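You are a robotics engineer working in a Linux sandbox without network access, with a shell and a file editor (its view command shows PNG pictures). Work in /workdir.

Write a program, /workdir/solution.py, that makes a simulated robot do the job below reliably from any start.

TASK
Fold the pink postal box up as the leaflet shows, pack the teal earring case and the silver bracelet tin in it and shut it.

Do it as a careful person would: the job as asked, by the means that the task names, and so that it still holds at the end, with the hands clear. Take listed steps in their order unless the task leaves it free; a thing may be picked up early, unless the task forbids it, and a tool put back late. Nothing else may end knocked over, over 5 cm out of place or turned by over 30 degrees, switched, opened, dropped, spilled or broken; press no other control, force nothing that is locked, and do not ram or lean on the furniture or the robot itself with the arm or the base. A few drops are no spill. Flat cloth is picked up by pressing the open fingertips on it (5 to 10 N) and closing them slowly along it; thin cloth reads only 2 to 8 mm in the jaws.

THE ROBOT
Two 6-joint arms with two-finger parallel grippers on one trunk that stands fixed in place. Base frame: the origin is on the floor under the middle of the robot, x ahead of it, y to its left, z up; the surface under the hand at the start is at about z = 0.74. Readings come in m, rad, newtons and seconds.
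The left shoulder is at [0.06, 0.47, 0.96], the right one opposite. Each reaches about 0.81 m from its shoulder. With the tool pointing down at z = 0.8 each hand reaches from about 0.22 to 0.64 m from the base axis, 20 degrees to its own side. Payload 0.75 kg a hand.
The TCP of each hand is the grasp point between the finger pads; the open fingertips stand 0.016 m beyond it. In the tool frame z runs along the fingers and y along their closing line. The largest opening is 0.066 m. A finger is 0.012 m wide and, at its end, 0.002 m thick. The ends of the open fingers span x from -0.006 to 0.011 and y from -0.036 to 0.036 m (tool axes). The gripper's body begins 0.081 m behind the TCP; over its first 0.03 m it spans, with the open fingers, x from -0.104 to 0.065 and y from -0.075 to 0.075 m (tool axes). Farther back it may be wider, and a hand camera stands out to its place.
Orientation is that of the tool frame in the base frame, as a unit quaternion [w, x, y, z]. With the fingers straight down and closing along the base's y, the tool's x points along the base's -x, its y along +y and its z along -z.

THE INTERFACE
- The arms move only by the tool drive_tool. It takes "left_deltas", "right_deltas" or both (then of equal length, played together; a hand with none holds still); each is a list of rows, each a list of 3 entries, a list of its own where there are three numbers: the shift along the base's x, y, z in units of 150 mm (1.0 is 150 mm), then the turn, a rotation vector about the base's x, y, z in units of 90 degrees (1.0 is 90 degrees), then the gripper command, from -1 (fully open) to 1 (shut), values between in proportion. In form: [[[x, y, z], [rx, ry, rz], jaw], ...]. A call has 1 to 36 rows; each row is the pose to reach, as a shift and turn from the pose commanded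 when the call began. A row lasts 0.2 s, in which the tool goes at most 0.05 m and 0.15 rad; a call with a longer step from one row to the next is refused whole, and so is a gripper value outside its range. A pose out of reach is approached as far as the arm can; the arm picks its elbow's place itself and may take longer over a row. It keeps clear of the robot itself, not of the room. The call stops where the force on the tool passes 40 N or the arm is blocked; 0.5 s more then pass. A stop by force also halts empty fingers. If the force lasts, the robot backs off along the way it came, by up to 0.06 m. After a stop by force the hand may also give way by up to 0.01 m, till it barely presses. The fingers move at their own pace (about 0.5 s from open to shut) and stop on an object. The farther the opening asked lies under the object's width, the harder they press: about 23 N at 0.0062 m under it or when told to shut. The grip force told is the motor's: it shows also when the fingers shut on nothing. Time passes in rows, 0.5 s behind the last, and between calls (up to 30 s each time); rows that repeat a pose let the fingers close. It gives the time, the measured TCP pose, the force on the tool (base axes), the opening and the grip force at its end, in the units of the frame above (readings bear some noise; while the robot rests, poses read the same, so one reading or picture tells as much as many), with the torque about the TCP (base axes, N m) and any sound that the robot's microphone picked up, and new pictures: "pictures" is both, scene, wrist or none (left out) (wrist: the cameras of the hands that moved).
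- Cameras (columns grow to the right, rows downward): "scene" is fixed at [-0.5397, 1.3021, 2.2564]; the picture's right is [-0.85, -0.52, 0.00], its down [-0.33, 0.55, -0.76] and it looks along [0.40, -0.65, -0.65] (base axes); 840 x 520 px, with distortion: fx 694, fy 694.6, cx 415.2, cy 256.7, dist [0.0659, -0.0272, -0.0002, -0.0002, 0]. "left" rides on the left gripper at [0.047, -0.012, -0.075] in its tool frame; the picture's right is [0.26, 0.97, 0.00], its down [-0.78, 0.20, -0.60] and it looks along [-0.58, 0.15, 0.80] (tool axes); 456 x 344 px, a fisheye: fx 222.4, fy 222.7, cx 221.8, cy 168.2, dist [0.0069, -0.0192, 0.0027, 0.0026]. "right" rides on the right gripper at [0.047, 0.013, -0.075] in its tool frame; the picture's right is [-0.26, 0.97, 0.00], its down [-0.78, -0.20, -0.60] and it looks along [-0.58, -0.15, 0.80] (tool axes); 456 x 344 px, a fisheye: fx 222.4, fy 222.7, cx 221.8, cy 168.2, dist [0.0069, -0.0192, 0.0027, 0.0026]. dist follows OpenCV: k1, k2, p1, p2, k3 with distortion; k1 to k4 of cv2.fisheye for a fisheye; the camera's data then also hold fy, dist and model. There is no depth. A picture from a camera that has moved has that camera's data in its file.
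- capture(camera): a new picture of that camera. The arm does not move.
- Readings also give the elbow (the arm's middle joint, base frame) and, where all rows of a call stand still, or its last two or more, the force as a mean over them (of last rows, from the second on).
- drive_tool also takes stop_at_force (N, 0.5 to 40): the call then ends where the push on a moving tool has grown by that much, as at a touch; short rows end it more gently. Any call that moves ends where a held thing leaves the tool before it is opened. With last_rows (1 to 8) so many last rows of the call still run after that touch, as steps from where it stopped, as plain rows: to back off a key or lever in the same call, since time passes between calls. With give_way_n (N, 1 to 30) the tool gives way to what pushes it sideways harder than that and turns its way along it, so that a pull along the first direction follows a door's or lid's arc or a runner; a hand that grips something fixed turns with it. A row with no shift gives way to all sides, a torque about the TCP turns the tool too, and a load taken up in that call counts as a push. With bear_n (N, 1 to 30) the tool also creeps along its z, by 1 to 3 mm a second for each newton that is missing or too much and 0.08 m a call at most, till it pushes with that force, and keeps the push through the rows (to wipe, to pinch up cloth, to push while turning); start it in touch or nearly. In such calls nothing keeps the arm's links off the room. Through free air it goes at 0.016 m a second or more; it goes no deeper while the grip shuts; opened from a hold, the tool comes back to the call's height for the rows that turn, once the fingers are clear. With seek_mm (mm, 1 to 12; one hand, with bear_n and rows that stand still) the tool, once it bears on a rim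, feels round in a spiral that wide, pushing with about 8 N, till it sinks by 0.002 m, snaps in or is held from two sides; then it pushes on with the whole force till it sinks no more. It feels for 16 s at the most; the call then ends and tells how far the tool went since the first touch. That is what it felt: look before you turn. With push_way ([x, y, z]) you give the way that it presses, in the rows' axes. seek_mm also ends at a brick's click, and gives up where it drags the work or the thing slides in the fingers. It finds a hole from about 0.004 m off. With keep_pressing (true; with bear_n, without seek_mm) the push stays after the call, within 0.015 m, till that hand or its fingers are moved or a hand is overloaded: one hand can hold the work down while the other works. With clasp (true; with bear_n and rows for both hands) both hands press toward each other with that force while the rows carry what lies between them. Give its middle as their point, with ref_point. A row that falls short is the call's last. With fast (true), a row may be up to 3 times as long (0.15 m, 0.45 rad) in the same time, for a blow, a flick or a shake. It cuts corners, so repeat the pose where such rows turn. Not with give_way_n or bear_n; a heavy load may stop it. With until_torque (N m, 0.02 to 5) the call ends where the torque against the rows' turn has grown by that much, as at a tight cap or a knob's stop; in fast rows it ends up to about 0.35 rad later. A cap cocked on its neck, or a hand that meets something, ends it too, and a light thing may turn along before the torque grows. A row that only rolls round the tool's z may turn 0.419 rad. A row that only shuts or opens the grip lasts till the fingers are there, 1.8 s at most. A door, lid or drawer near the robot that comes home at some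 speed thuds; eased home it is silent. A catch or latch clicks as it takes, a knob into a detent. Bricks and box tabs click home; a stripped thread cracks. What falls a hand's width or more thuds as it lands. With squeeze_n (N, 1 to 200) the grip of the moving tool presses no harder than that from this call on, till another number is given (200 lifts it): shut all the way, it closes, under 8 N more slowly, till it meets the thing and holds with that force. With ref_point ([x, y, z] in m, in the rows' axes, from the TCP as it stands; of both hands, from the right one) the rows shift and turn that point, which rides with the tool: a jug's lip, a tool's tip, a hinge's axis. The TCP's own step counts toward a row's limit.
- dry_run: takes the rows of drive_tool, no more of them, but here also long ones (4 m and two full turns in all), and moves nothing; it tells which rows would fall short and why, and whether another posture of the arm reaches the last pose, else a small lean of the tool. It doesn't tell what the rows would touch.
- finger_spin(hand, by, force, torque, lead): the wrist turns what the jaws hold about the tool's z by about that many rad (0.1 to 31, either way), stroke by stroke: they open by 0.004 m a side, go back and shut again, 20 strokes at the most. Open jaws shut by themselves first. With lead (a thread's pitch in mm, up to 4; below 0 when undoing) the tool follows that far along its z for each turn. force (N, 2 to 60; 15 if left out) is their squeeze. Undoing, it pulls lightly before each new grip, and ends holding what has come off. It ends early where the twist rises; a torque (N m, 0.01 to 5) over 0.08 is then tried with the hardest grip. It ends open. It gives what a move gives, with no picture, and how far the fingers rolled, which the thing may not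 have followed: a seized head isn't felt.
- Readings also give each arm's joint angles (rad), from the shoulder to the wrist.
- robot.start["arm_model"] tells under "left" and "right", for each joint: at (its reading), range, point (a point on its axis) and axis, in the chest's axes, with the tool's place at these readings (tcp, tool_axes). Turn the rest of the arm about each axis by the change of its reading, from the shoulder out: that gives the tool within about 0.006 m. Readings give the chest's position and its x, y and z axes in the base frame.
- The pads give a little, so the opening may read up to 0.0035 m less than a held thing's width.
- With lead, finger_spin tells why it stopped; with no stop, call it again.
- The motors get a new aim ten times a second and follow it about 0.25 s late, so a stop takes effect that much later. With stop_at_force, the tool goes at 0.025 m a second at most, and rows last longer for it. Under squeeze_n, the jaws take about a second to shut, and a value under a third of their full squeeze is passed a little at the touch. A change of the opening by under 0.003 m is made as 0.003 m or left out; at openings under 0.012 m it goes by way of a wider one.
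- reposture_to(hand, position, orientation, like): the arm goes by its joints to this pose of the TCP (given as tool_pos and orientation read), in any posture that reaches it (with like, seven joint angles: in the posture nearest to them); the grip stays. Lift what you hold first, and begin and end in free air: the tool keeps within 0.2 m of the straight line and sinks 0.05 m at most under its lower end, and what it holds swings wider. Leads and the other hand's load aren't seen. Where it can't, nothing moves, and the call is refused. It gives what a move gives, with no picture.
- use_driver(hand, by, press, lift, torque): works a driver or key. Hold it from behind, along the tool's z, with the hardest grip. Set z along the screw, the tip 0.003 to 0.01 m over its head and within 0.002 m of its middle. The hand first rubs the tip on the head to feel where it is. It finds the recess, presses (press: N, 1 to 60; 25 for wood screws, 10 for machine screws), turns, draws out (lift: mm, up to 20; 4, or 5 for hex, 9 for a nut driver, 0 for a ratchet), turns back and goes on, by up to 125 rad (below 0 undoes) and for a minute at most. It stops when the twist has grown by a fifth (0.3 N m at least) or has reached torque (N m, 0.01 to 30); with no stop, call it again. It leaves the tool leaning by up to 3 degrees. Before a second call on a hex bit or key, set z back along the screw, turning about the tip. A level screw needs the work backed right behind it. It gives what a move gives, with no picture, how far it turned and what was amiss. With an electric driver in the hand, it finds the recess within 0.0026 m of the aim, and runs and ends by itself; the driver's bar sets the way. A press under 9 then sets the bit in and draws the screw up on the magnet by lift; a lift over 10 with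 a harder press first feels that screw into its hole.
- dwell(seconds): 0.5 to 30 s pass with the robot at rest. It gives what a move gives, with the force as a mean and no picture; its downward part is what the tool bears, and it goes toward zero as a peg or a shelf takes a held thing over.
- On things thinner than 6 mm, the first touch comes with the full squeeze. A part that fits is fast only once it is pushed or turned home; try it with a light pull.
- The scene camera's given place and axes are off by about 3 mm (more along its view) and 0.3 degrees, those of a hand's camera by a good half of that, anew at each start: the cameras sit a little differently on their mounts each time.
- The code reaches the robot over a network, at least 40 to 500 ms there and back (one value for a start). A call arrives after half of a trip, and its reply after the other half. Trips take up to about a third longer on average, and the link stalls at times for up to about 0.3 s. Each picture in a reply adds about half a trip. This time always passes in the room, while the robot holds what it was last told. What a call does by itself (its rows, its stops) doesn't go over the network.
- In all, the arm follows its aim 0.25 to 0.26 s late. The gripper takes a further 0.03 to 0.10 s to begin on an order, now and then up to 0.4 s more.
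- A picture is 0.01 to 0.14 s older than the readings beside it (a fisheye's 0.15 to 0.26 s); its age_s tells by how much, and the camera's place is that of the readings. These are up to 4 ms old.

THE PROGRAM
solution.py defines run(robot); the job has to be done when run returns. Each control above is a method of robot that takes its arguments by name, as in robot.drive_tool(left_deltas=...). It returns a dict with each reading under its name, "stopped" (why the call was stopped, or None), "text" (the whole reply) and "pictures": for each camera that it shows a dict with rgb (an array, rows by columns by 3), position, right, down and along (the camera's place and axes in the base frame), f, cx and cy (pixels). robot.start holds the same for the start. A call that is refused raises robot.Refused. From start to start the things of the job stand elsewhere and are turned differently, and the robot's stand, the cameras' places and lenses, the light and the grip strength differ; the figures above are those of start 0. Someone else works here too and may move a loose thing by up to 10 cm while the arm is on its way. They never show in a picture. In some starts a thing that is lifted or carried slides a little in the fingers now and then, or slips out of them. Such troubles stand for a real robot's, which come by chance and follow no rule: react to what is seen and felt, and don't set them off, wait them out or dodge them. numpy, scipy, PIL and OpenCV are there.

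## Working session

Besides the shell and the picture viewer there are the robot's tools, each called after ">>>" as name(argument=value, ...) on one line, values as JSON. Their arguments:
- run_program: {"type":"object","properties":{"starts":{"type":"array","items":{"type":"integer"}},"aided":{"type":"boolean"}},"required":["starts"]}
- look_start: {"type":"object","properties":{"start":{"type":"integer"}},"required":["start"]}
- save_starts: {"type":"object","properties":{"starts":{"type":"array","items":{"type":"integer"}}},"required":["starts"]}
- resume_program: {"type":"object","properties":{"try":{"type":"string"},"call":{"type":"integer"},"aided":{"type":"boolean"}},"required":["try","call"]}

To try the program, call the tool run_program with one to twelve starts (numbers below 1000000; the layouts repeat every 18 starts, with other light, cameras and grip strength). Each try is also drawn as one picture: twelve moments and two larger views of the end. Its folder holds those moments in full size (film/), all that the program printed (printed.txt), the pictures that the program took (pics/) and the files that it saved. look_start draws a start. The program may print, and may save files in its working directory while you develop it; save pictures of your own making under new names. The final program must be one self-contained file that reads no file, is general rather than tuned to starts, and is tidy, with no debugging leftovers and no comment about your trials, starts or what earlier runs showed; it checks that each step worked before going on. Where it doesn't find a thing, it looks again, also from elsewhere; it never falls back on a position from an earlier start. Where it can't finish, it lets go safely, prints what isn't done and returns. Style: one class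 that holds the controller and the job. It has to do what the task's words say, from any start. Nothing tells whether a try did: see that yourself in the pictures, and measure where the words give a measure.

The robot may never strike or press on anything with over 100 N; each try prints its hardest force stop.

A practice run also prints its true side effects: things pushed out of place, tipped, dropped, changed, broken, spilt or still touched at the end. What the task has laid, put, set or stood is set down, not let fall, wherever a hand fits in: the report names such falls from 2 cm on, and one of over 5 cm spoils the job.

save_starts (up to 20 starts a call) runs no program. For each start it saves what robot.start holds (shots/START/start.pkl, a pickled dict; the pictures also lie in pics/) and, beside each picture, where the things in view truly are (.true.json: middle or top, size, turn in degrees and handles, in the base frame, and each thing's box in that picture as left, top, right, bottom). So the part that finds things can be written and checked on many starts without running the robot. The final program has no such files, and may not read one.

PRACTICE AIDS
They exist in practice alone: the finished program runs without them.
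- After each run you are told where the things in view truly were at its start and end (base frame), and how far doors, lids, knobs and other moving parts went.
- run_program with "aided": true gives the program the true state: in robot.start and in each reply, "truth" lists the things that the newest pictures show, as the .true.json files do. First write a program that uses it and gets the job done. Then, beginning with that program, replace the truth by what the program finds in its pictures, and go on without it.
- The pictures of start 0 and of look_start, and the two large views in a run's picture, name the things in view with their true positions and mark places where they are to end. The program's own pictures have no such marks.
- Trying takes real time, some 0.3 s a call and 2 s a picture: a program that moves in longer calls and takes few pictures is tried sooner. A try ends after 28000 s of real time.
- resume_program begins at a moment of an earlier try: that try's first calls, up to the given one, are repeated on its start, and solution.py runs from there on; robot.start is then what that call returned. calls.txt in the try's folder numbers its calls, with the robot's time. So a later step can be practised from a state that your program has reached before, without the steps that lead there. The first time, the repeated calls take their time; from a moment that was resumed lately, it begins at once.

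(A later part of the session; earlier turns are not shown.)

```bash
cd /workdir && sed -n 481,925p /tmp/s.py
```

```text
        self.limits = np.array(model['right']['range'])[JOINTS]
        self.bounds = np.maximum(self.limits[:, 0] + .02, [-9, -9, BEND + .3, -9, .15, -9]), self.limits[:, 1] - .02
        self.mount = {h: inv(self.reading(h)) @ camera_pose(self.now['pictures'][h]) for h in HANDS}
        self.cmd = {h: self.reading(h) for h in HANDS}       # pose last sent to the robot
        self.aim = {h: self.joints(h) for h in HANDS}        # joint angles that it was meant to give
        self.width = {h: OPEN for h in HANDS}
        self.push = {h: np.zeros(3) for h in HANDS}
        self.bias = {h: np.zeros(6) for h in HANDS}
        self.lag = {h: np.zeros(6) for h in HANDS}
        self.calib = {h: np.zeros(20) for h in HANDS}        # joint offsets, sag, arm's foot, camera's seat
        self.held = {h: False for h in HANDS}                # whether a hand holds the box down
        self.load, self.clicks = None, 0
        self.sightings, self.lens, self.blocks, self.desk, self.pad = [], {}, {}, None, None
        self.items, self.packed = {}, {}                     # poses in the base frame; in the box frame once packed
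        self.box, self.angles = pose(), {name: 0. for name in LINKS}
        self.loose = {}                                      # creases worked since they were seen: least and most angle
        self.former = dict(self.angles)                      # the angles before the step in hand
        self.locked = {}                                     # creases that the tabs hold, and their angles
        self.peaks = {}                                      # how far creases were bent over
        self.barred = []                                     # places that the box did not get to
        self.mishaps = {h: [] for h in HANDS}                # poses (box frame) in which the step in hand went wrong

    # ---------------------------------------------------------------- kinematics

    def call(self, name, **args):
        try:
            reply = getattr(self.robot, name)(**args)
        except self.robot.Refused as refusal:
            raise Stuck(f'refused: {refusal}') from None
        if 'left_tool_pos' in reply:
            self.now = reply
        self.clicks += sum(line.count('click') for line in reply['text'].splitlines() if 'heard' in line)
        return reply

    def reading(self, h):
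        q = self.now[h + '_orientation']
        return pose(self.now[h + '_tool_pos'], Rotation.from_quat([*q[1:], q[0]]).as_matrix())

    def joints(self, h):
        return np.array(self.now[h + '_joint angles'])[JOINTS]

    def fk(self, h, q):
        s = SIDE[h]
        Rz = rot(EZ * s * q[0])
        a, b = q[1] + BEND, q[1] + q[2]
        wrist = Rz @ [UPPER * np.sin(a) + FORE * np.sin(b), 0, UPPER * np.cos(a) + FORE * np.cos(b)]
        R = Rz @ rot(EY * b) @ rot(EZ * s * q[3]) @ rot(EY * q[4]) @ rot(EZ * s * q[5])
        return pose(self.shoulder[h] + wrist + HAND * R[:, 2], R)

    def ik(self, h, T):
        """Joint angles for an array of poses; the elbow stops at straight where they are too far."""
        w = T[..., :3, 3] - HAND * T[..., :3, 2] - self.shoulder[h]
        c = np.clip(((w * w).sum(-1) - UPPER ** 2 - FORE ** 2) / (2 * UPPER * FORE), -1, 1)
        elbow = np.arccos(c)
        a = np.arctan2(np.hypot(w[..., 0], w[..., 1]), w[..., 2]) - np.arctan2(FORE * np.sin(elbow), UPPER + FORE * c)
        yaw = np.arctan2(w[..., 1], w[..., 0])
        cy, sy, cb, sb = np.cos(yaw), np.sin(yaw), np.cos(a + elbow), np.sin(a + elbow)
        forearm = np.stack([cy * cb, sy * cb, -sb, -sy, cy, 0 * cy, cy * sb, sy * sb, cb], -1)
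        W = forearm.reshape(yaw.shape + (3, 3)) @ T[..., :3, :3]
        s = SIDE[h]
        return np.stack([s * yaw, a - BEND, elbow + BEND, s * np.arctan2(W[..., 1, 2], W[..., 0, 2]),
                         np.arccos(np.clip(W[..., 2, 2], -1, 1)), s * np.arctan2(W[..., 2, 1], -W[..., 2, 0])], -1)

    def jacobian(self, h, q):
        """Motion of the fingertips per joint, a row each."""
        tip = apply(self.fk(h, q), EZ * TIP)
        return np.array([apply(self.fk(h, q + 1e-4 * e), EZ * TIP) - tip for e in np.eye(6)]) / 1e-4

    def true_pose(self, h, q, c=None):
        c = self.calib[h] if c is None else c
        reach = UPPER * np.sin(q[1] + BEND) + FORE * np.sin(q[1] + q[2])
        sag = np.array([0, c[6] * (reach - .5), c[7] * (np.sin(q[1] + q[2]) - .8), 0, 0, 0])
        S = pose(self.shoulder[h])
        return S @ nudge(c[8:14]) @ inv(S) @ self.fk(h, q + c[:6] + sag)

    def tool(self, h):
        """Where the tool truly is now."""
        q = self.joints(h)
        return shifted(self.true_pose(h, q), gap(self.reading(h), self.fk(h, q)))

    def solve(self, h, T):
        """Joint readings at which the tool truly is at T."""
        q = self.ik(h, T)
        for _ in range(2):
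            q = self.ik(h, shifted(T, gap(self.fk(h, q), self.true_pose(h, q))))
        return q

    def nearest(self, h, T, start):
        """The posture for T that follows on another. Near a joint's end or a straight wrist, the orientation gives."""
        def errors(q):
            off = gap(self.true_pose(h, q) @ pose(EZ * TIP), T @ pose(EZ * TIP))
            return np.r_[off / np.repeat([.001, .03], 3), 3 * (q - start)]

        q, (low, high) = self.solve(h, T), self.bounds + np.array([[.06], [-.06]])
        if (np.abs(q - start) < 1.5).all() and (np.clip(q, low, high) == q).all():
            return q
        return least_squares(errors, np.clip(start, low + .01, high - .01), bounds=(low, high), max_nfev=20).x

    @staticmethod
    def sag(q):
        """The command beyond q that bears the arm's weight."""
        b = q[1] + q[2]
        hand = np.sin(b) * np.cos(q[4]) + np.cos(b) * np.sin(q[4]) * np.cos(q[3])
        shoulder = .042 * UPPER * np.sin(q[1] + BEND) + .0135 * np.sin(b) + .004 * hand
        return -np.array([0, shoulder, .0095 * np.sin(b) + .002 * hand, 0, .004 * hand, 0])

    # ---------------------------------------------------------------- motion

    def rows_for(self, h, steps):
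        """Commands that lead through steps of (joints, opening, push) in spite of sag and friction."""
        rows, last = [], self.cmd[h]
        for i, (q, width, push) in enumerate(steps):
            step = q - self.aim[h]
            share = np.clip(np.abs(step) / .002, 0, 1)
            self.lag[h] = self.lag[h] * (1 - share) + share * np.sign(step) * BAND
            resting = i == len(steps) - 1 and i > 1 and steps[i - 2][0] is q
            load = self.jacobian(h, q) @ push / STIFF if push.any() else 0
            T = self.fk(h, np.clip(q + self.lag[h] * (not resting) + self.sag(q) + self.bias[h] + load, *self.bounds))
            d = gap(T, last)
            n = int(max(np.linalg.norm(d[:3]) / .049, np.linalg.norm(d[3:]) / .147)) + 1
            rows += [(shifted(last, d * j / n), width) for j in range(1, n + 1)]
            last, self.aim[h], self.push[h] = T, q, push
        return rows

    def send(self, tracks, **options):
        """One call that plays rows of (commanded pose, opening)."""
        for h, rows in tracks.items():
            deltas = [(gap(T, self.cmd[h]), width) for T, width in rows]
            options[h + '_deltas'] = [[(d[:3] / .15).tolist(), (d[3:] / (np.pi / 2)).tolist(),
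                                       float(np.clip(1 - 2 * width / OPEN, -1, 1))] for d, width in deltas]
            self.cmd[h], self.width[h] = rows[-1]
        reply = self.call('drive_tool', **options)
        short = re.search(r'row (\d+):.*short by', reply['text'])
        if reply['stopped']:
            self.cmd = {h: self.reading(h) for h in HANDS}
        elif short:
            self.cmd.update({h: rows[int(short[1]) - 1][0] for h, rows in tracks.items()})
            raise Stuck('the arm fell short')
        return reply

    def play(self, tracks, **options):
        """Drive one or both arms through their steps."""
        tracks = {h: self.rows_for(h, steps) for h, steps in tracks.items()}
        while True:
            n = min(36, max(map(len, tracks.values())))
            before, last = dict(self.cmd), all(len(rows) <= n for rows in tracks.values())
            part = {h: (rows + rows[-1:] * n)[:n] for h, rows in tracks.items()}
            reply = self.send(part, **(options if last else {}))
            stopped = reply['stopped'] or ''
            if 'left the tool' in stopped and not self.load:
                row = int(re.search(r'row (\d+)', stopped)[1])
                self.command({**{h: T for h, T in before.items() if h not in tracks},
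                              **{h: rows[min(row, len(rows)) - 1][0] for h, rows in tracks.items()}})
                tracks = {h: rows[row:] or rows[-1:] for h, rows in tracks.items()}
            elif stopped:
                raise Stuck(stopped)
            elif last:
                return reply
            else:
                tracks = {h: rows[n:] or rows[-1:] for h, rows in tracks.items()}

    def line(self, h, ways, speed):
        """Steps along straight lines through ways of (true pose, opening, push)."""
        steps, q, last = [], self.aim[h], (self.true_pose(h, self.aim[h]), self.width[h], self.push[h])
        for T, width, push in ways:
            d = gap(T, last[0])
            n = int(max(np.linalg.norm(d[:3]) / (speed * .2), np.linalg.norm(d[3:]) / min(.12, speed * 2),
                        abs(width - last[1]) / (speed * .4))) + 1
            for t in np.arange(1, n + 1) / n:
                q = self.nearest(h, shifted(last[0], d * t), q)
                steps.append((q, last[1] + t * (width - last[1]), last[2] + t * (push - last[2])))
            last = T, width, push
        return steps

    def follow(self, h, ways, speed=.08, rest=2, **options):
        steps = self.line(h, ways, speed)
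        return self.play({h: steps + steps[-1:] * rest}, **options)

    def move(self, h, T, speed=.08, width=None, push=(0, 0, 0), **options):
        return self.follow(h, [(T, self.width[h] if width is None else width, np.array(push, float))], speed, **options)

    def swing(self, h, postures, width=None):
        """Steps through postures by the joints; the fingers take their new opening on the way."""
        qs = [self.aim[h]]
        for q in postures:
            q0 = qs[-1]
            n = int((np.abs(q - q0) / [.12, .12, .12, .14, .14, .2]).max()) + 2
            qs += [q0 + (q - q0) * (1 - np.cos(np.pi * i / n)) / 2 for i in range(1, n + 1)]
        steps = [(q, self.width[h] if width is None or i < len(qs) / 3 else width, np.zeros(3))
                 for i, q in enumerate(qs[1:], 1)]
        return steps + steps[-1:] * 2

    def command(self, poses):
        """Go to both hands' commanded poses by the robot's own means, which makes them known; a stop voids both."""
        for _ in range(6):
            for h, T in poses.items():
                goal = dict(position=T[:3, 3].tolist(), like=np.insert(self.ik(h, T), 2, 0).tolist(),
                            orientation=np.roll(Rotation.from_matrix(T[:3, :3]).as_quat(), 1).tolist())
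                if self.call('reposture_to', hand=h, **goal)['stopped']:
                    self.cmd = {h: self.reading(h) for h in HANDS}
                    break
                self.cmd[h] = T
            else:
                return
        raise Stuck('the arms keep stopping')

    def sync(self, postures):
        for h, q in postures.items():
            self.aim[h], self.lag[h], self.bias[h], self.push[h] = q, np.zeros(6), np.zeros(6), np.zeros(3)
        self.command({h: self.fk(h, q + self.sag(q)) for h, q in postures.items()})

    def settle(self, h, tol=1 * MM, tries=2):
        """In free air: correct what the arm is still off its aim."""
        q = self.aim[h]
        for _ in range(tries):
            if np.linalg.norm(gap(self.fk(h, q), self.reading(h))[:3]) < tol:
                break
            at = self.ik(h, self.reading(h))
            self.bias[h] = np.clip(self.bias[h] + (q - at) * np.abs(self.lag[h] / BAND), -.02, .02)
            self.aim[h] = at
            self.play({h: [(q, self.width[h], np.zeros(3))] * 3})
        if np.linalg.norm(gap(self.fk(h, q), self.reading(h))[:3]) > 8 * MM:
            raise Stuck('the hand does not get to its place')


    # ---------------------------------------------------------------- planning

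    def balls(self, h, T, width):
        """Middles and radii of the balls that stand for hand and forearm at an array of poses."""
        hand, q = hand_balls(T, width), self.ik(h, T)
        yaw, a = SIDE[h] * q[..., 0], q[..., 1] + BEND
        elbow = self.shoulder[h] + UPPER * np.stack([np.cos(yaw) * np.sin(a), np.sin(yaw) * np.sin(a), np.cos(a)], -1)
        wrist = hand[..., -1:, :]
        forearm = wrist + np.array([[.18], [.36], [.55]]) * (elbow[..., None, :] - wrist)
        return np.concatenate([hand, forearm], -2), np.r_[BALLS[:, 3], .04, .04, .04]

    def room_clearance(self, P, r):
        """Least distance of the balls from the robot's stand, the arms' feet and the things that stand about."""
        d = np.minimum(box_distance(P, *PLATFORM), box_distance(np.abs(P) - self.shoulder['left'], *ARM_FOOT)) - .012
        d = np.minimum(d, np.hypot(P[..., 0], P[..., 1]) - COLUMN)
        for T, low, high in self.blocks.values():
            d = np.minimum(d, box_distance(apply(inv(T), P), low, high))
        return (d - r).min(-1)

    def off_desk(self, P):
        """How far points lie outside the desk, as far as that is known."""
        return np.maximum(0, (P[..., :2] @ self.desk[:, :2].T + self.desk[:, 2]).max(-1))

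    def posture_cost(self, q):
        """Zero for easy postures; grows toward full stretch, a straight wrist and the joints' ends."""
        room = (np.minimum(q - self.limits[:, 0], self.limits[:, 1] - q) * [1, 2.5, 1, 1, 1, 1]).min(-1)
        return (np.maximum(0, .95 - q[..., 2]) / .3) ** 4 + (np.maximum(0, .7 - q[..., 4]) / .2) ** 4 \
            + (np.maximum(0, .35 - room) / .15) ** 4

    def task(self, paths, costs, widths, states, touching):
        """Of N paths of K poses (box frame), those that keep clear of the card in its K states.
        Balls nearer to the tip than 'touching' may meet it."""
        far, picks = BALLS[:, 2] < TIP - touching, np.arange(len(paths))
        P, card = hand_balls(paths, widths)[..., far, :], np.ones(len(paths))
        costs = costs + (np.maximum(0, .02 - apply(paths, RAIL)[..., 2].min((1, 2))) / .005) ** 2
        for k, state in enumerate(states):
            card = np.minimum(card, card_clearance(P[picks, k % len(widths)], BALLS[far, 3], {**self.angles, **state}))
            total = costs[picks] + (np.maximum(0, .006 - card) / .005) ** 2
            picks, card, total = (a[total < total.min() + 6] for a in (picks, card, total))
        return Task(paths[picks], total, widths, picks)

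    def holds(self, spots, states=({},), height=CARD):
        """Ways to press the shut fingers down on the card at spots (x, y in mm, cost)."""
        grid = np.array(list(product(range(len(spots)), (10, 22, 34, 44, 54), range(0, 360, 20), range(0, 360, 45))))
        spot = np.array(spots, float)[grid[:, 0]]
        R = turn(EZ, grid[:, 2]) @ turn(-EY, grid[:, 1]) @ DOWN @ turn(EZ, grid[:, 3])
        T = by_tip(np.c_[spot[:, :2] * MM, np.full(len(spot), height)], R)
        task = self.task(T[:, None], spot[:, 2] + (grid[:, 1] / 55) ** 2, np.zeros(1), states, .012)
        return task._replace(presses=True)

    def stretch(self, h, box, task):
        """What each path asks of the arm. Pressing beside the desk costs extra, so does card that would
        swing into something, and so do poses that went wrong."""
        T = box @ task.paths
        q = self.ik(h, T)
        cost = task.costs + self.posture_cost(q).max(1) + 100 * (np.abs(np.diff(q, axis=1)) > 2).any((1, 2))
        if task.presses:
            cost += (self.off_desk(apply(T[:, -1], EZ * TIP)) / .008) ** 2
        if len(task.sweep):
            cost += (max(0, .004 - self.room_clearance(apply(box, task.sweep), 0)) / .005) ** 2
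        for U in self.mishaps[h]:
            cost += 2.5 * np.exp(-(((task.paths - U) * [1.6, 1.6, 1.6, 5]) ** 2).sum((2, 3)).min(1))
        return cost

    def ranked(self, h, box, task):
        """The task's paths that suit hand h, best first, and their costs."""
        cost = self.stretch(h, box, task)
        i = np.argsort(cost)[:900]
        room = self.room_clearance(*self.balls(h, box @ task.paths[i], task.widths)).min(1)
        cost = cost[i] + (np.maximum(0, .02 - room) / .01) ** 2
        return i[np.argsort(cost)], np.sort(cost)

    def crowding(self, h, T, widths, g, U, width):
        """Cost of hand h's N paths against hand g's M poses."""
        (A, ra), (B, rb) = self.balls(h, T, widths), self.balls(g, U, width)
        return (np.maximum(0, .035 - apart(A.reshape(len(A), -1, 3), np.tile(ra, A.shape[1]), B, rb)) / .01) ** 2

    def choose(self, box, task, *partners):
        """The best hand and path for a task, with the other hand's paths for its parts in it."""
        plans = []
        for h in task.hands:
            (top, cost), g, others = (a[:40] for a in self.ranked(h, box, task)), OTHER[h], []
            for partner in partners if cost[0] < 20 else ():
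                fair, other = (np.r_[a[:40], a[40:700:6]] for a in self.ranked(g, box, partner))
                T, U = box @ task.paths[top], box @ partner.paths[fair, -1]
                total = other + self.crowding(h, T, task.widths, g, U, partner.widths[-1])
                if partner.coupling is not None:
                    total += partner.coupling[top][:, fair]
                cost, others = cost + total.min(1), others + [fair[total.argmin(1)]]
            i = cost.argmin()
            plans.append(Plan(cost[i], h, top[i], [picks[i] for picks in others]))
        return min(plans)

    def overhang(self, boxes):
        return self.off_desk(apply(boxes, oblong(0, .02, .12, .14))).max(1)

    def places(self):
        """Where the box has room, as steps (x, y, yaw), and what it costs to slide it there."""
        turns = np.radians(np.arange(-96, 97, 12)) if self.handles() else [0.]
        steps = np.array(list(product(np.arange(-.18, .19, .02), np.arange(-.3, .31, .03), turns)))
        boxes = slid(self.box, steps)
        cost = 1.5 + np.hypot(*steps[:, :2].T) / .2 + np.abs(steps[:, 2]) / 1.2 + (self.overhang(boxes) / .012) ** 2
        for T in self.barred:
            cost += 6 * np.exp(-(((boxes - T) * [2, 2, 2, 20]) ** 2).sum((1, 2)))
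        fair = cost < 6
        fair[fair] = self.room_clearance(apply(boxes[fair], outline_points(self.angles)), 0) > .015
        return steps[fair], cost[fair]

    def way(self, step):
        """Poses through which the box gets to a step, on a bow if the straight way is blocked."""
        t, rim = np.linspace(0, 1, 9)[:, None], outline_points(self.angles)
        least = min(.015, self.room_clearance(apply(self.box, rim), 0) - .002)
        for bow in [0] + [size * direction for size in (.025, .05) for direction in CIRCLE[::3]]:
            boxes = slid(self.box, t * step + 4 * t * (1 - t) * bow)
            if self.room_clearance(apply(boxes, rim), 0).min() > least and self.overhang(boxes[1:]).max() < .03:
                return boxes
        return None

    def better_place(self, limit, task, partners):
        """The way to a place where the task costs less than the limit, the way counted."""
        few = [t._replace(paths=t.paths[i], costs=t.costs[i]) for t in (task, *partners)
               for i in [np.arange(len(t.costs))[::len(t.costs) // (250 // len(t.widths)) + 1]]]

        def roughly(costs, step):
            box = slid(self.box, step)
            return min(sum(costs(g, box, t).min() for g, t in zip((h, OTHER[h], OTHER[h]), few)) for h in task.hands)

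        steps, toll = self.places()
        guess = toll + [roughly(self.stretch, step) for step in steps]
        ways = {i: self.way(steps[i]) for i in np.argsort(guess)[:300] if guess[i] < limit + .5}
        likely = [i for i, way in ways.items() if way is not None]
        guess = toll[likely] + [roughly(lambda *args: self.ranked(*args)[1], steps[i]) for i in likely]
        excess, best = np.zeros(len(likely)), None
        for _ in range(min(24, len(likely))):
            k = np.argmin(guess + excess)
            if guess[k] + excess[k] > limit + .5:
                break
            i = likely[k]
            cost = toll[i] + self.choose(ways[i][-1], task, *partners).cost
            if cost < limit and self.choose(self.box, self.carrying(ways[i])).cost < 6:
                limit, best = cost, ways[i]
            alike = np.exp(-(((steps[likely] - steps[i]) / [.05, .07, .3]) ** 2).sum(1))
            excess = np.maximum(excess, min(cost - guess[k], 6) * alike)
            excess[k] = np.inf
        return best

    def arrange(self, task, *partners):
        """Plan a task; first slide the box, while it is open, to where the hands get at it well."""
        plan, fair = self.choose(self.box, task, *partners), max(3, 1 + 2 * len(partners))
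        for _ in range(4 if self.bent('back', 'lid') < 140 else 0):
            way = self.better_place(min(plan.cost, 14), task, partners) if plan.cost > fair else None
            if way is None:
                break
            self.slide(way)
            plan = self.choose(self.box, task, *partners)
        if plan.cost > 12:
            raise Stuck('no way for the hands to get at the box')
        return plan

    def route(self, h, goal, width=None):
        """Steps to a posture, round the box and the other arm, and the room that they lack beside that arm."""
        here, widest, g = self.aim[h], max(self.width[h], width or 0), OTHER[h]
        B, rb = self.balls(g, self.true_pose(g, self.aim[g])[None], self.width[g])

        def drawn(q, up, back):
            A = self.true_pose(h, q)
            return self.nearest(h, pose(EZ * up + back * unit((self.shoulder[h] - A[:3, 3]) * [1, 1, 0])) @ A, q)

        best, detours = (np.inf,), [[drawn(here, *d), drawn(goal, *d)] for d in ((.05, .03), (.1, .12), (.16, .05))]
        for extra, via in enumerate([[], *detours, [drawn(here, .1, .03), PARK, drawn(goal, .1, .03)]]):
            steps = self.swing(h, via + [goal], width)
            qs = np.array([here] + [step[0] for step in steps[:-1]])
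            qs = np.linspace(qs[:-1], qs[1:], 3, False, axis=1).reshape(-1, 6)
            P, r = self.balls(h, np.array([self.true_pose(h, q) for q in qs]), widest)
            card = card_clearance(apply(inv(self.box), P), r, self.angles) - .03 * bool(self.load)
            d = np.array([self.room_clearance(P, r), card, apart(P, r, B, rb)[:, 0] - .01])
            lack = np.minimum(np.minimum(d[:, 0], d[:, -1]), .025) - d.min(1)
            cost = .2 * extra + (max(0, lack.max()) / .008) ** 2 + 10 * (qs[:, 4].min() < .35)
            if cost < best[0]:
                best = cost, steps, lack
            if best[0] < .2 * extra + .2:
                break
        return best[1], best[2][2]

    def travel(self, h, T, width=None, **options):
        """Go through free air; the other hand makes way unless it is at work."""
        self.let_go(h)
        g, goal, descent = OTHER[h], self.solve(h, T), np.array([[T, raised(T, -.07)]])
        steps, lack = self.route(h, goal, width)
        crowding = self.crowding(h, descent, self.width[h], g, self.tool(g)[None], self.width[g])[0, 0]
        if not self.push[g].any() and (lack > .012 or crowding > .3):
            self.park(g)
            steps, lack = self.route(h, goal, width)
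        if lack > .035:
            raise Stuck('the other arm is in the way')
        return self.play({h: steps}, **options)

    def park(self, h):
        self.let_go(h)
        if np.abs(self.aim[h] - PARK).max() > .1:
            self.play({h: self.route(h, PARK)[0]})

    def let_go(self, h):
        if self.held[h]:
            self.held[h] = False
            T = self.true_pose(h, self.aim[h])
            self.follow(h, [(raised(T, up), 0., np.zeros(3)) for up in (.002, .012, .08)], rest=0)

    def hold(self, h, U, force):
        """Press the box on the table with the shut fingers, at a pose in the box frame."""
        self.travel(h, raised(self.box @ U, .08), 0., pictures='wrist')
        self.look(h)
        T = self.box @ U
        self.move(h, raised(T, .008))
        self.settle(h, 2 * MM)
        self.follow(h, [(T, 0., np.zeros(3))] * 2 + [(T, 0., -force * EZ)], .03, 3)
        self.held[h] = True
    # ---------------------------------------------------------------- folding

    def run_stroke(self, h, ways, speed=.06, rest=2):
```

```bash
cd /workdir && sed -n 926,1245p /tmp/s.py
```

```text
        """Follow ways of (pose, opening, push) that are given in the box frame."""
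        return self.follow(h, [(self.box @ T, width, self.box[:3, :3] @ push) for T, width, push in ways], speed, rest)

    def stroke_task(self, stroke, ways, states, touching):
        rim = np.unique(np.concatenate([outline_points({**self.angles, **state}) for state in states]).round(3), axis=0)
        poses, widths, _ = zip(*ways)
        task = self.task(np.stack(poses, 1), stroke.costs, np.array(widths), states, touching)
        return task._replace(sweep=rim[rim[:, 2] > .012])

    def begin(self, stroke, marks, states, touching, spots, force=22, askew=0., later=()):
        """Plan a stroke, hold the box down with one hand, and bring the other over the first mark.
        The plan leaves room for the holding hand's later tasks."""
        def above():
            T, *rest = marks[0]()
            return raised(T, .07), *rest

        task = self.stroke_task(stroke, [mark() for mark in [above, *marks]], states[:1] + states, touching)
        holds = self.holds(spots, states)
        along = apply(inv(stroke.frame) @ holds.paths[:, 0], EZ * TIP)[:, 1] / MM
        coupling = askew * (np.float32(along - stroke.grid[task.picks, :1]) / 35) ** 2
        plan = self.arrange(task, holds._replace(coupling=coupling), *later)
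        h, stroke.pick = plan.hand, task.picks[plan.path]
        self.hold(OTHER[h], holds.paths[plan.others[0], 0], force)
        T, width, _ = above()
        self.travel(h, self.box @ T, width, pictures='wrist')
        self.look(h)
        return h

    def peak(self, name, angle, goal, first):
        """How far to bend a crease over: a second time by as much more as it sprang back too far."""
        return self.peaks[name] + np.clip((goal - angle) / .65, 0, 18) if name in self.peaks else first

    def bent(self, *names):
        return sum(self.angles[name] for name in names)

    def handles(self):
        """The walls that the box can be taken by."""
        return ['front'] if self.locked else [name for name in ('side+', 'side-') if self.angles[name] > 70]

    def carrying(self, way):
        """The task of sliding the box along a way: by a wall that stands or, while it is flat, under a fingertip."""
        strokes = {wall: Stroke(CREASES[wall], (-30, 0, 30), (0, 10, -10)) for wall in self.handles()}
        out = {wall: -3.4 if wall == 'front' else 35 / np.tan(np.radians(self.angles[wall])) for wall in strokes}
        ways = [stroke.at(out[wall], 42, finger=0, depth=16)[0] for wall, stroke in strokes.items()]
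        grips = self.task(np.concatenate(ways)[:, None], np.concatenate([stroke.costs for stroke in strokes.values()]),
                          np.array([.04]), [{}], .06) if ways else self.holds([(0, 30, 0)])
        return grips._replace(paths=inv(way[0]) @ way @ grips.paths, widths=np.resize(grips.widths, len(way)))

    def slide(self, way):
        task = self.carrying(way)
        plan = self.choose(self.box, task)
        h, path = plan.hand, task.paths[plan.path]
        self.park(OTHER[h])
        if self.handles():
            self.travel(h, self.box @ raised(path[0], .06), .04, pictures='wrist')
            self.look(h)
            self.move(h, self.box @ path[0])
            self.settle(h, 2 * MM)
            self.move(h, self.box @ path[0], .1, 0., rest=4)
            path = raised(self.box @ path, .002)
            self.follow(h, [(T, 0., np.zeros(3)) for T in path], .07)
            self.box = way[-1]
            self.follow(h, [(T, .04, np.zeros(3)) for T in (path[-1], path[-1], raised(path[-1], .07))], .1)
        else:
            self.hold(h, path[0], 10)
            self.follow(h, [(T, 0., -10 * EZ) for T in self.box @ path], .05)
            self.box = way[-1]
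        self.inspect(.012)
        if self.handles() and np.linalg.norm(gap(self.box, way[-1]) * np.repeat([1, .15], 3)) > .025:
            self.barred.append(way[-1])

    def tip(self, h, stroke):
        """Where the working fingertip is, in mm out from the stroke's crease and up."""
        T = inv(self.box @ stroke.frame) @ self.tool(h)
        return (T[:3, 3] - by_tip(np.zeros(3), T[:3, :3], stroke.y)[:3, 3])[::2] / MM

    def lift_edge(self, h, stroke, edge, peak, room, force):
        """Set a fingertip down beside the edge of flat card, push on that edge and take it up by friction."""
        stroke.offset = np.zeros(2)
        self.run_stroke(h, [stroke.at(edge + room, 8)])
        self.settle(h)
        self.run_stroke(h, [stroke.at(edge + room, -1.5), stroke.at(edge + room, -1.5, push=(0, -4))], .02, 3)
        stroke.offset[1] = np.clip(self.tip(h, stroke)[1] + 1.5, -2.5, 2.5)
        self.run_stroke(h, [stroke.at(edge, -1.5, push=(-force, -2))], .01, 3)
        stroke.offset[0] = np.clip(self.tip(h, stroke)[0] + 1 - edge, -4, 4)
        rise = [stroke.arc(a, edge, force + a / 30, min(a / 6, 2.2), 1.5) for a in np.linspace(0, peak, 16)]
        self.run_stroke(h, rise, .04, 0)
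        self.run_stroke(h, [stroke.arc(peak, edge + 20), stroke.arc(20, edge + 24)])

    def prise(self, h, stroke, names, length, peak):
        """Lift flat card till it stays up far enough for a finger to get under it."""
        for room, force, more in ((5, 9, 0), (8, 12, 3), (5, 7, 6), (7, 10, 10)):
            if self.bent(*names) < 12:
                self.loose.update({name: (0, 60 / len(names)) for name in names})
                self.angles.update({name: peak / 3 / len(names) for name in names})
                self.lift_edge(h, stroke, length, peak + more, room, force)
                self.look(h)
        if self.bent(*names) < 12:
            raise Stuck('the card does not come up')

    def fold_flap(self, name, stations, spots, goal, first, lane=np.inf):
        """Fold a flap over so far that it springs back to the goal."""
        length, start = OUTLINES[name][:, 0].max() / MM, self.angles[name]
        stroke, peak = Stroke(CREASES[name], stations, (10, 17, 3), lane=lane), self.peak(name, start, goal, first)
        angles = np.maximum([0, 45, 90, (90 + peak) / 2, peak], start - 42)
        marks = [partial(stroke.arc, a, length - 12 if a > angles[0] else length + 18) for a in angles]
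        h = self.begin(stroke, marks, [{name: max(a, start)} for a in angles], .08, spots, 26, len(stations) > 1)
        self.prise(h, stroke, [name], length, 75)
        low = max(self.angles[name] - 42, 3)
        self.loose[name] = (0, 110)
        self.loose.update({ear: (-45, 0) for ear in LINKS if PANELS[ear][0] == name and 'ear' in ear})
        under = [stroke.arc(low + a, length - depth) for a, depth in ((0, 3), (10, 7), (22, 11), (36, 15))]
        self.run_stroke(h, [stroke.arc(low, length + 12)])
        self.run_stroke(h, under, .04, 0)
        over, lead = [stroke.arc(a, length - 12) for a in np.linspace(low + 47, peak, 8)], 0
        self.run_stroke(h, over, .08, 6)
        for _ in range(6):
            out, up = self.tip(h, stroke) - stroke.offset
            reached = np.degrees(np.arctan2(up, out)) % 360 + 1.5
            if reached > peak - 1.5 or lead == 30 or np.linalg.norm(self.now[h + '_contact_force']) > 22:
                break
            lead = min(lead + .9 * (peak - reached), lead + 8, 30)
            self.run_stroke(h, [stroke.arc(peak + lead, length - 12)], .08, 6)
        if reached < peak - 3:
            self.call('dwell', seconds=20)      # a crease also sets with time
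        self.peaks[name], self.angles[name] = reached, goal
        away = [stroke.arc(50, length + 20), stroke.arc(70, length + 60)]
        self.run_stroke(h, [stroke.arc(peak + lead, length - 12)] * 8 + over[::-1] + away, .12, 0)

    def fold_ear(self, name, goal, first):
        """Grip an ear from above and turn it about its crease till it lies on its side wall."""
        wall = PANELS[name][0]
        stroke = Stroke(panel_frames({**self.angles, name: 0})[name], (0,), (0,), (-24, -16, -8, 0, 8, 16))
        up = np.sign(stroke.frame[2, 1])

        def grip(angle, width=0., height=0., side=self.angles[wall]):
            _, _, lean, flip = stroke.grid[stroke.pick].T
            R = turn(EZ, up * lean) @ turn(EX, 90 * up) @ turn(EZ, 90 + 90 * flip)
            T = pose(np.array([40, up * (8 + height), 0]) * MM - R @ TIP_MIDDLE, R)
            return panel_frames({wall: side, name: angle})[name] @ T, width * MM, np.zeros(3)

        start = self.angles[name]
        peak = self.peak(name, start, goal, first)
        angles = np.linspace(start, peak, 6)
        marks = [partial(grip, a, 36 * (a == start)) for a in angles] + [partial(grip, goal, 20, 60)]
        spots = [(x, y, 0) for x in (-50, -25, 0, 25, 50) for y in (-30, 0, 30)]
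        h = self.begin(stroke, marks, [{name: a} for a in [*angles, goal]], .06, spots, 16)
        self.loose[name] = (start, 110)
        self.run_stroke(h, [grip(start, 36, 30), grip(start, 36)], .1)
        self.settle(h, 2 * MM)
        self.run_stroke(h, [grip(start)], .1, 4)
        over = [grip(a, side=min(self.angles[wall], 88)) for a in np.linspace(start, peak, 12)]
        self.run_stroke(h, over[:7], .1, 0)
        for _ in range(2):
            self.run_stroke(h, over[7:], .1, 10)
            self.run_stroke(h, over[:6:-1], .1, 0)
        self.peaks[name], self.angles[name] = peak, goal
        self.run_stroke(h, [grip(goal + 4, side=93)], .1)
        self.run_stroke(h, [grip(goal + 4, 20, up, 91) for up in (0, 60)], .1, 0)

    def lift_inner(self):
        """Lift the inner wall's edge off the table; it bends at the two creases of the wall's top."""
        stroke = Stroke(CREASES['top'] @ pose(3.5 * MM * EX), (-8, 0, 8), (10, 17, 3))
        marks = [partial(stroke.arc, 0, 78), partial(stroke.arc, 66, 66)]
        h = self.begin(stroke, marks, [{}, {'top': 66}], .08, FLOOR_BACK, 26, 1)
        self.prise(h, stroke, ['top', 'inner'], 59.6, 66)

    def presses(self):
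        """Ways to press on the front wall's ridge, the better the broader the fingers are where they neither slip off
        it nor rest on the wall beside it. Fingers that point into its seam get caught there.
        The soft arm is commanded well below the ridge."""
        task = self.holds([(x, RIDGE[1] / MM, 0) for x in (-65, -45, 45, 65)], [ROLLED], RIDGE[2])
        P = apply(task.paths[:, 0], np.r_[FINGER, FINGER * (1, -1, 1)])
        outer, inner = (P[np.arange(len(P)), (P @ (0, slope, 1)).argmin(1)] for slope in (.35, -.15))
        span = np.minimum((inner - outer)[:, 1:2], .012)
        middle = inner + unit((outer - inner) * (0, 1, 1) - 1e-6 * EY) * (span - .0035) / 2
        paths = pose((RIDGE - middle) * (0, 1, 1))[:, None] @ task.paths
        costs = task.costs + (np.maximum(0, .007 - span[:, 0]) / .003) ** 2 \
            + (np.maximum(0, paths[:, 0, 1, 2] / paths[:, 0, 2, 2] - .4) / .25) ** 2
        return task._replace(paths=np.concatenate([raised(paths, -.05), paths], 1), costs=costs, widths=np.zeros(2))

    @staticmethod
    def front_stroke():
        return Stroke(CREASES['front'], (-30, -15, 0, 15, 30), (0,), (-30, -20, -10, 0, 10, 20, 30), 76)

    def roll_front(self):
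        """Push the front wall upright, roll the inner wall over the ears and pinch it to the slots."""
        stroke = self.front_stroke()

        def behind(angle, radius, ramp, width):
            """Way with the inner fingertip on a circle round the front wall's crease."""
            a = np.radians(angle)
            return stroke.at(radius * np.cos(a), radius * np.sin(a), ramp, width, finger=-1)

        if self.bent(*ROLL) < 85:
            bent = self.bent('top', 'inner')
            low, reach = max(self.angles['front'] + bent / 2 - 9, 2), 120 * np.cos(np.radians(bent + 15) / 2) - 13
            under = ((0, 30, 37), (1, 11, 37), (8, 4, 39))
            rise = np.linspace((low + 20, reach - 2), (100, reach - 13), 7)
            lead = [partial(behind, low + a, reach + r, ramp, 0) for a, r, ramp in under]
            lead += [partial(behind, a, r, 44, np.clip(a - 30, 0, 48)) for a, r in rise]
            lead += [partial(stroke.at, -24, 86, 42, 48, finger=-1)]
            states, marks = [{}, {'front': 50}, {'front': 90}], lead[:1] + lead[5::4]
        else:
            lead = [partial(stroke.at, *p) for p in (
                (115, 30, 45, 56), (52, 29, 45, 58), (42, 31, 45, 52), (33, 36, 45, 46), (18, 45, 42, 48))]
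            states, marks = [{}, {'front': 55}, {'front': 60}], lead[:1] + lead[1::2]
        roll = [partial(stroke.at, 2, *p) for p in ((47, 35, 50), (48, 35, 39), (52, 38, 26), (43, 36, 25, (0, -6)),
                                                    (35, 35, 25, (0, -8)), (24, 18, 28), (8, 0, 28))]
        states += [{'front': 90, 'top': top, 'inner': inner} for top, inner in ((25, 45), (45, 45), (90, 45), (90, 70))]
        presses = self.presses()
        h = self.begin(stroke, marks + roll[::2], states, .085, FLOOR_BACK, later=[presses])
        self.loose.update(front=(0, 90), inner=(10, 90), top=(10, 90))
        self.run_stroke(h, [lead[0]()])
        self.settle(h, 2 * MM)
        for way in lead[1:] + roll:
            self.run_stroke(h, [way()], .05, 1)
        self.lock_tabs(h, stroke, presses)

    def pinch_front(self):
        """Take up an inner wall that stays rolled in but is not locked."""
        stroke, presses = self.front_stroke(), self.presses()
        marks = [partial(stroke.at, 14, up, 0, 40) for up in (45, 10)]
        h = self.begin(stroke, marks + [partial(stroke.at, 70, 60, 40)], [{}, {}], .085, FLOOR_BACK, later=[presses])
        self.run_stroke(h, [mark() for mark in marks])
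        self.lock_tabs(h, stroke, presses)

    def lock_tabs(self, h, stroke, presses):
        """Hand h pinches the inner wall to the front wall, and the other presses it home. A wall that is not locked
        springs up between the fingers, so the box is held down again before they leave it."""
        g = OTHER[h]
        hold = inv(self.box) @ self.true_pose(g, self.aim[g])
        self.loose = {}
        self.angles.update(ROLLED)
        for width in (7, 0, 0):
            if self.now[h + '_grip_width'] > .0105:
                self.run_stroke(h, [stroke.at(2, 8, 0, 24), stroke.at(-3.4, 15, 0, width, (0, 3))], .03, 4)
        self.run_stroke(h, [stroke.at(-3.4, 14, 0, self.width[h] / MM)], .03, 3)
        if self.now[h + '_grip_width'] < .012:
            self.push[h] = -EZ / 2
            try:
                self.press_wall(h, stroke, presses)
            except Stuck as trouble:
                print(f'pressing the inner wall home: {trouble}')
                self.stand()
                self.push[h] = -EZ / 2
                self.back_off(g)
        if self.clicks > 1:
            self.locked = ROLLED
        else:
            self.loose.update(front=(40, 90), inner=(10, 90), top=(10, 90))
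            if not self.held[g]:
                self.hold(g, hold, 22)
        away = ((4, 16, 0, 28), (4, 32, 2, 52), (6, 46, 19, 60), (30, 50, 40, 66), (70, 60, 40, 66), (75, 110, 30, 66))
        self.run_stroke(h, [stroke.at(*p) for p in away], .07, 0)

    def press_wall(self, h, stroke, presses):
        """Press on the top of the wall that hand h pinches till both tabs click; h sweeps them across their slots.
        Each new try is nearer to the ridge's brink, unless the finger has slipped over it."""
        g, pinch = OTHER[h], self.width[h] / MM
        here = Task((inv(self.box) @ self.tool(h))[None, None], np.zeros(1), np.full(1, .01), None, [h])
        plan = self.choose(self.box, here, presses)
        U = presses.paths[plan.others[0], -1]
        self.travel(g, raised(self.box @ U, .06), 0., pictures='wrist')
        self.look(g)
        shift = -self.tool(h)[:3, 3] @ self.box[:3, 1]
        for _ in range(6):
            T = self.box @ pose((shift + self.tool(h)[:3, 3] @ self.box[:3, 1]) * EY) @ U
            self.move(g, raised(T, .008))
            self.settle(g)
            for forces in ((6, 11, 16), (22,), (28,), (33,)):
                bears = self.bear_down(g, T, forces)
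                for width in (15, pinch) if bears and self.clicks < 2 else ():
                    self.run_stroke(h, [stroke.at(-3.4, 14, 0, width)], .1, 4)
            if bears and self.clicks > 1:
                self.run_stroke(h, [stroke.at(-3.4, 14, 0, 15)], .1, 4)
                self.move(g, T, .02, push=-24 * EZ)
                self.call('dwell', seconds=20)      # the creases set with the tabs fully home
            self.follow(g, [(raised(T, up), 0., np.zeros(3)) for up in (.002, .012)], .05)
            if self.clicks > 1:
                break
            shift += 2.5 * MM if bears else -2 * MM
        self.move(g, raised(T, .08))

    def bear_down(self, h, T, forces):
        """Press harder and harder till the tabs are home; False if the finger slips off."""
        floor = T[2, 3] - .007
        for force in forces:
            if self.clicks < 2 and np.linalg.norm(self.now[h + '_contact_force']) < 30 and self.tool(h)[2, 3] > floor:
                self.move(h, T, .02, push=-force * EZ)
        return self.tool(h)[2, 3] > floor

    def raise_back(self):
        """Grip the lid's flap and pull the back wall upright by it."""
        stroke = Stroke(CREASES['back'], (-20, 0, 20), (0,), (-25, -12, 0, 12, 25))
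        flap = self.angles['flap']

        def grip(back, width=0., up=0.):
            a, bent = np.radians(back), flap + 15 - back / 2
            return stroke.at(171.3 * np.cos(a), 171.3 * np.sin(a), 90 - back - bent, width, finger=0, depth=-16 - up)

        marks = (0, 30, 55, 78)
        h = self.begin(stroke, [lambda a=a: grip(a, 50 * (a == 0)) for a in marks], [{'back': a} for a in marks], .08,
                       [(x, y, 0) for x in (-30, 0, 30) for y in (-10, 10)], 16)
        self.loose.update(back=(0, 50), lid=(0, 20), flap=(30, 70))
        self.run_stroke(h, [grip(0, 50, 45), grip(0, 50)], .1)
        self.settle(h, 2 * MM)
        self.run_stroke(h, [grip(0)], .1, 4)
        self.run_stroke(h, [grip(a) for a in np.linspace(0, 80, 12)], .08, 8)
        self.run_stroke(h, [grip(a) for a in np.linspace(70, 38, 4)], .08, 0)
        self.run_stroke(h, [grip(38, 30), grip(38, 30, 60)], .1, 0)
        self.angles['back'] = 28.

    # ---------------------------------------------------------------- seeing

    def camera(self, h, q, c=None):
        c = self.calib[h] if c is None else c
        return self.true_pose(h, q, c) @ self.mount[h] @ nudge(c[14:])

    def view(self, h):
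```

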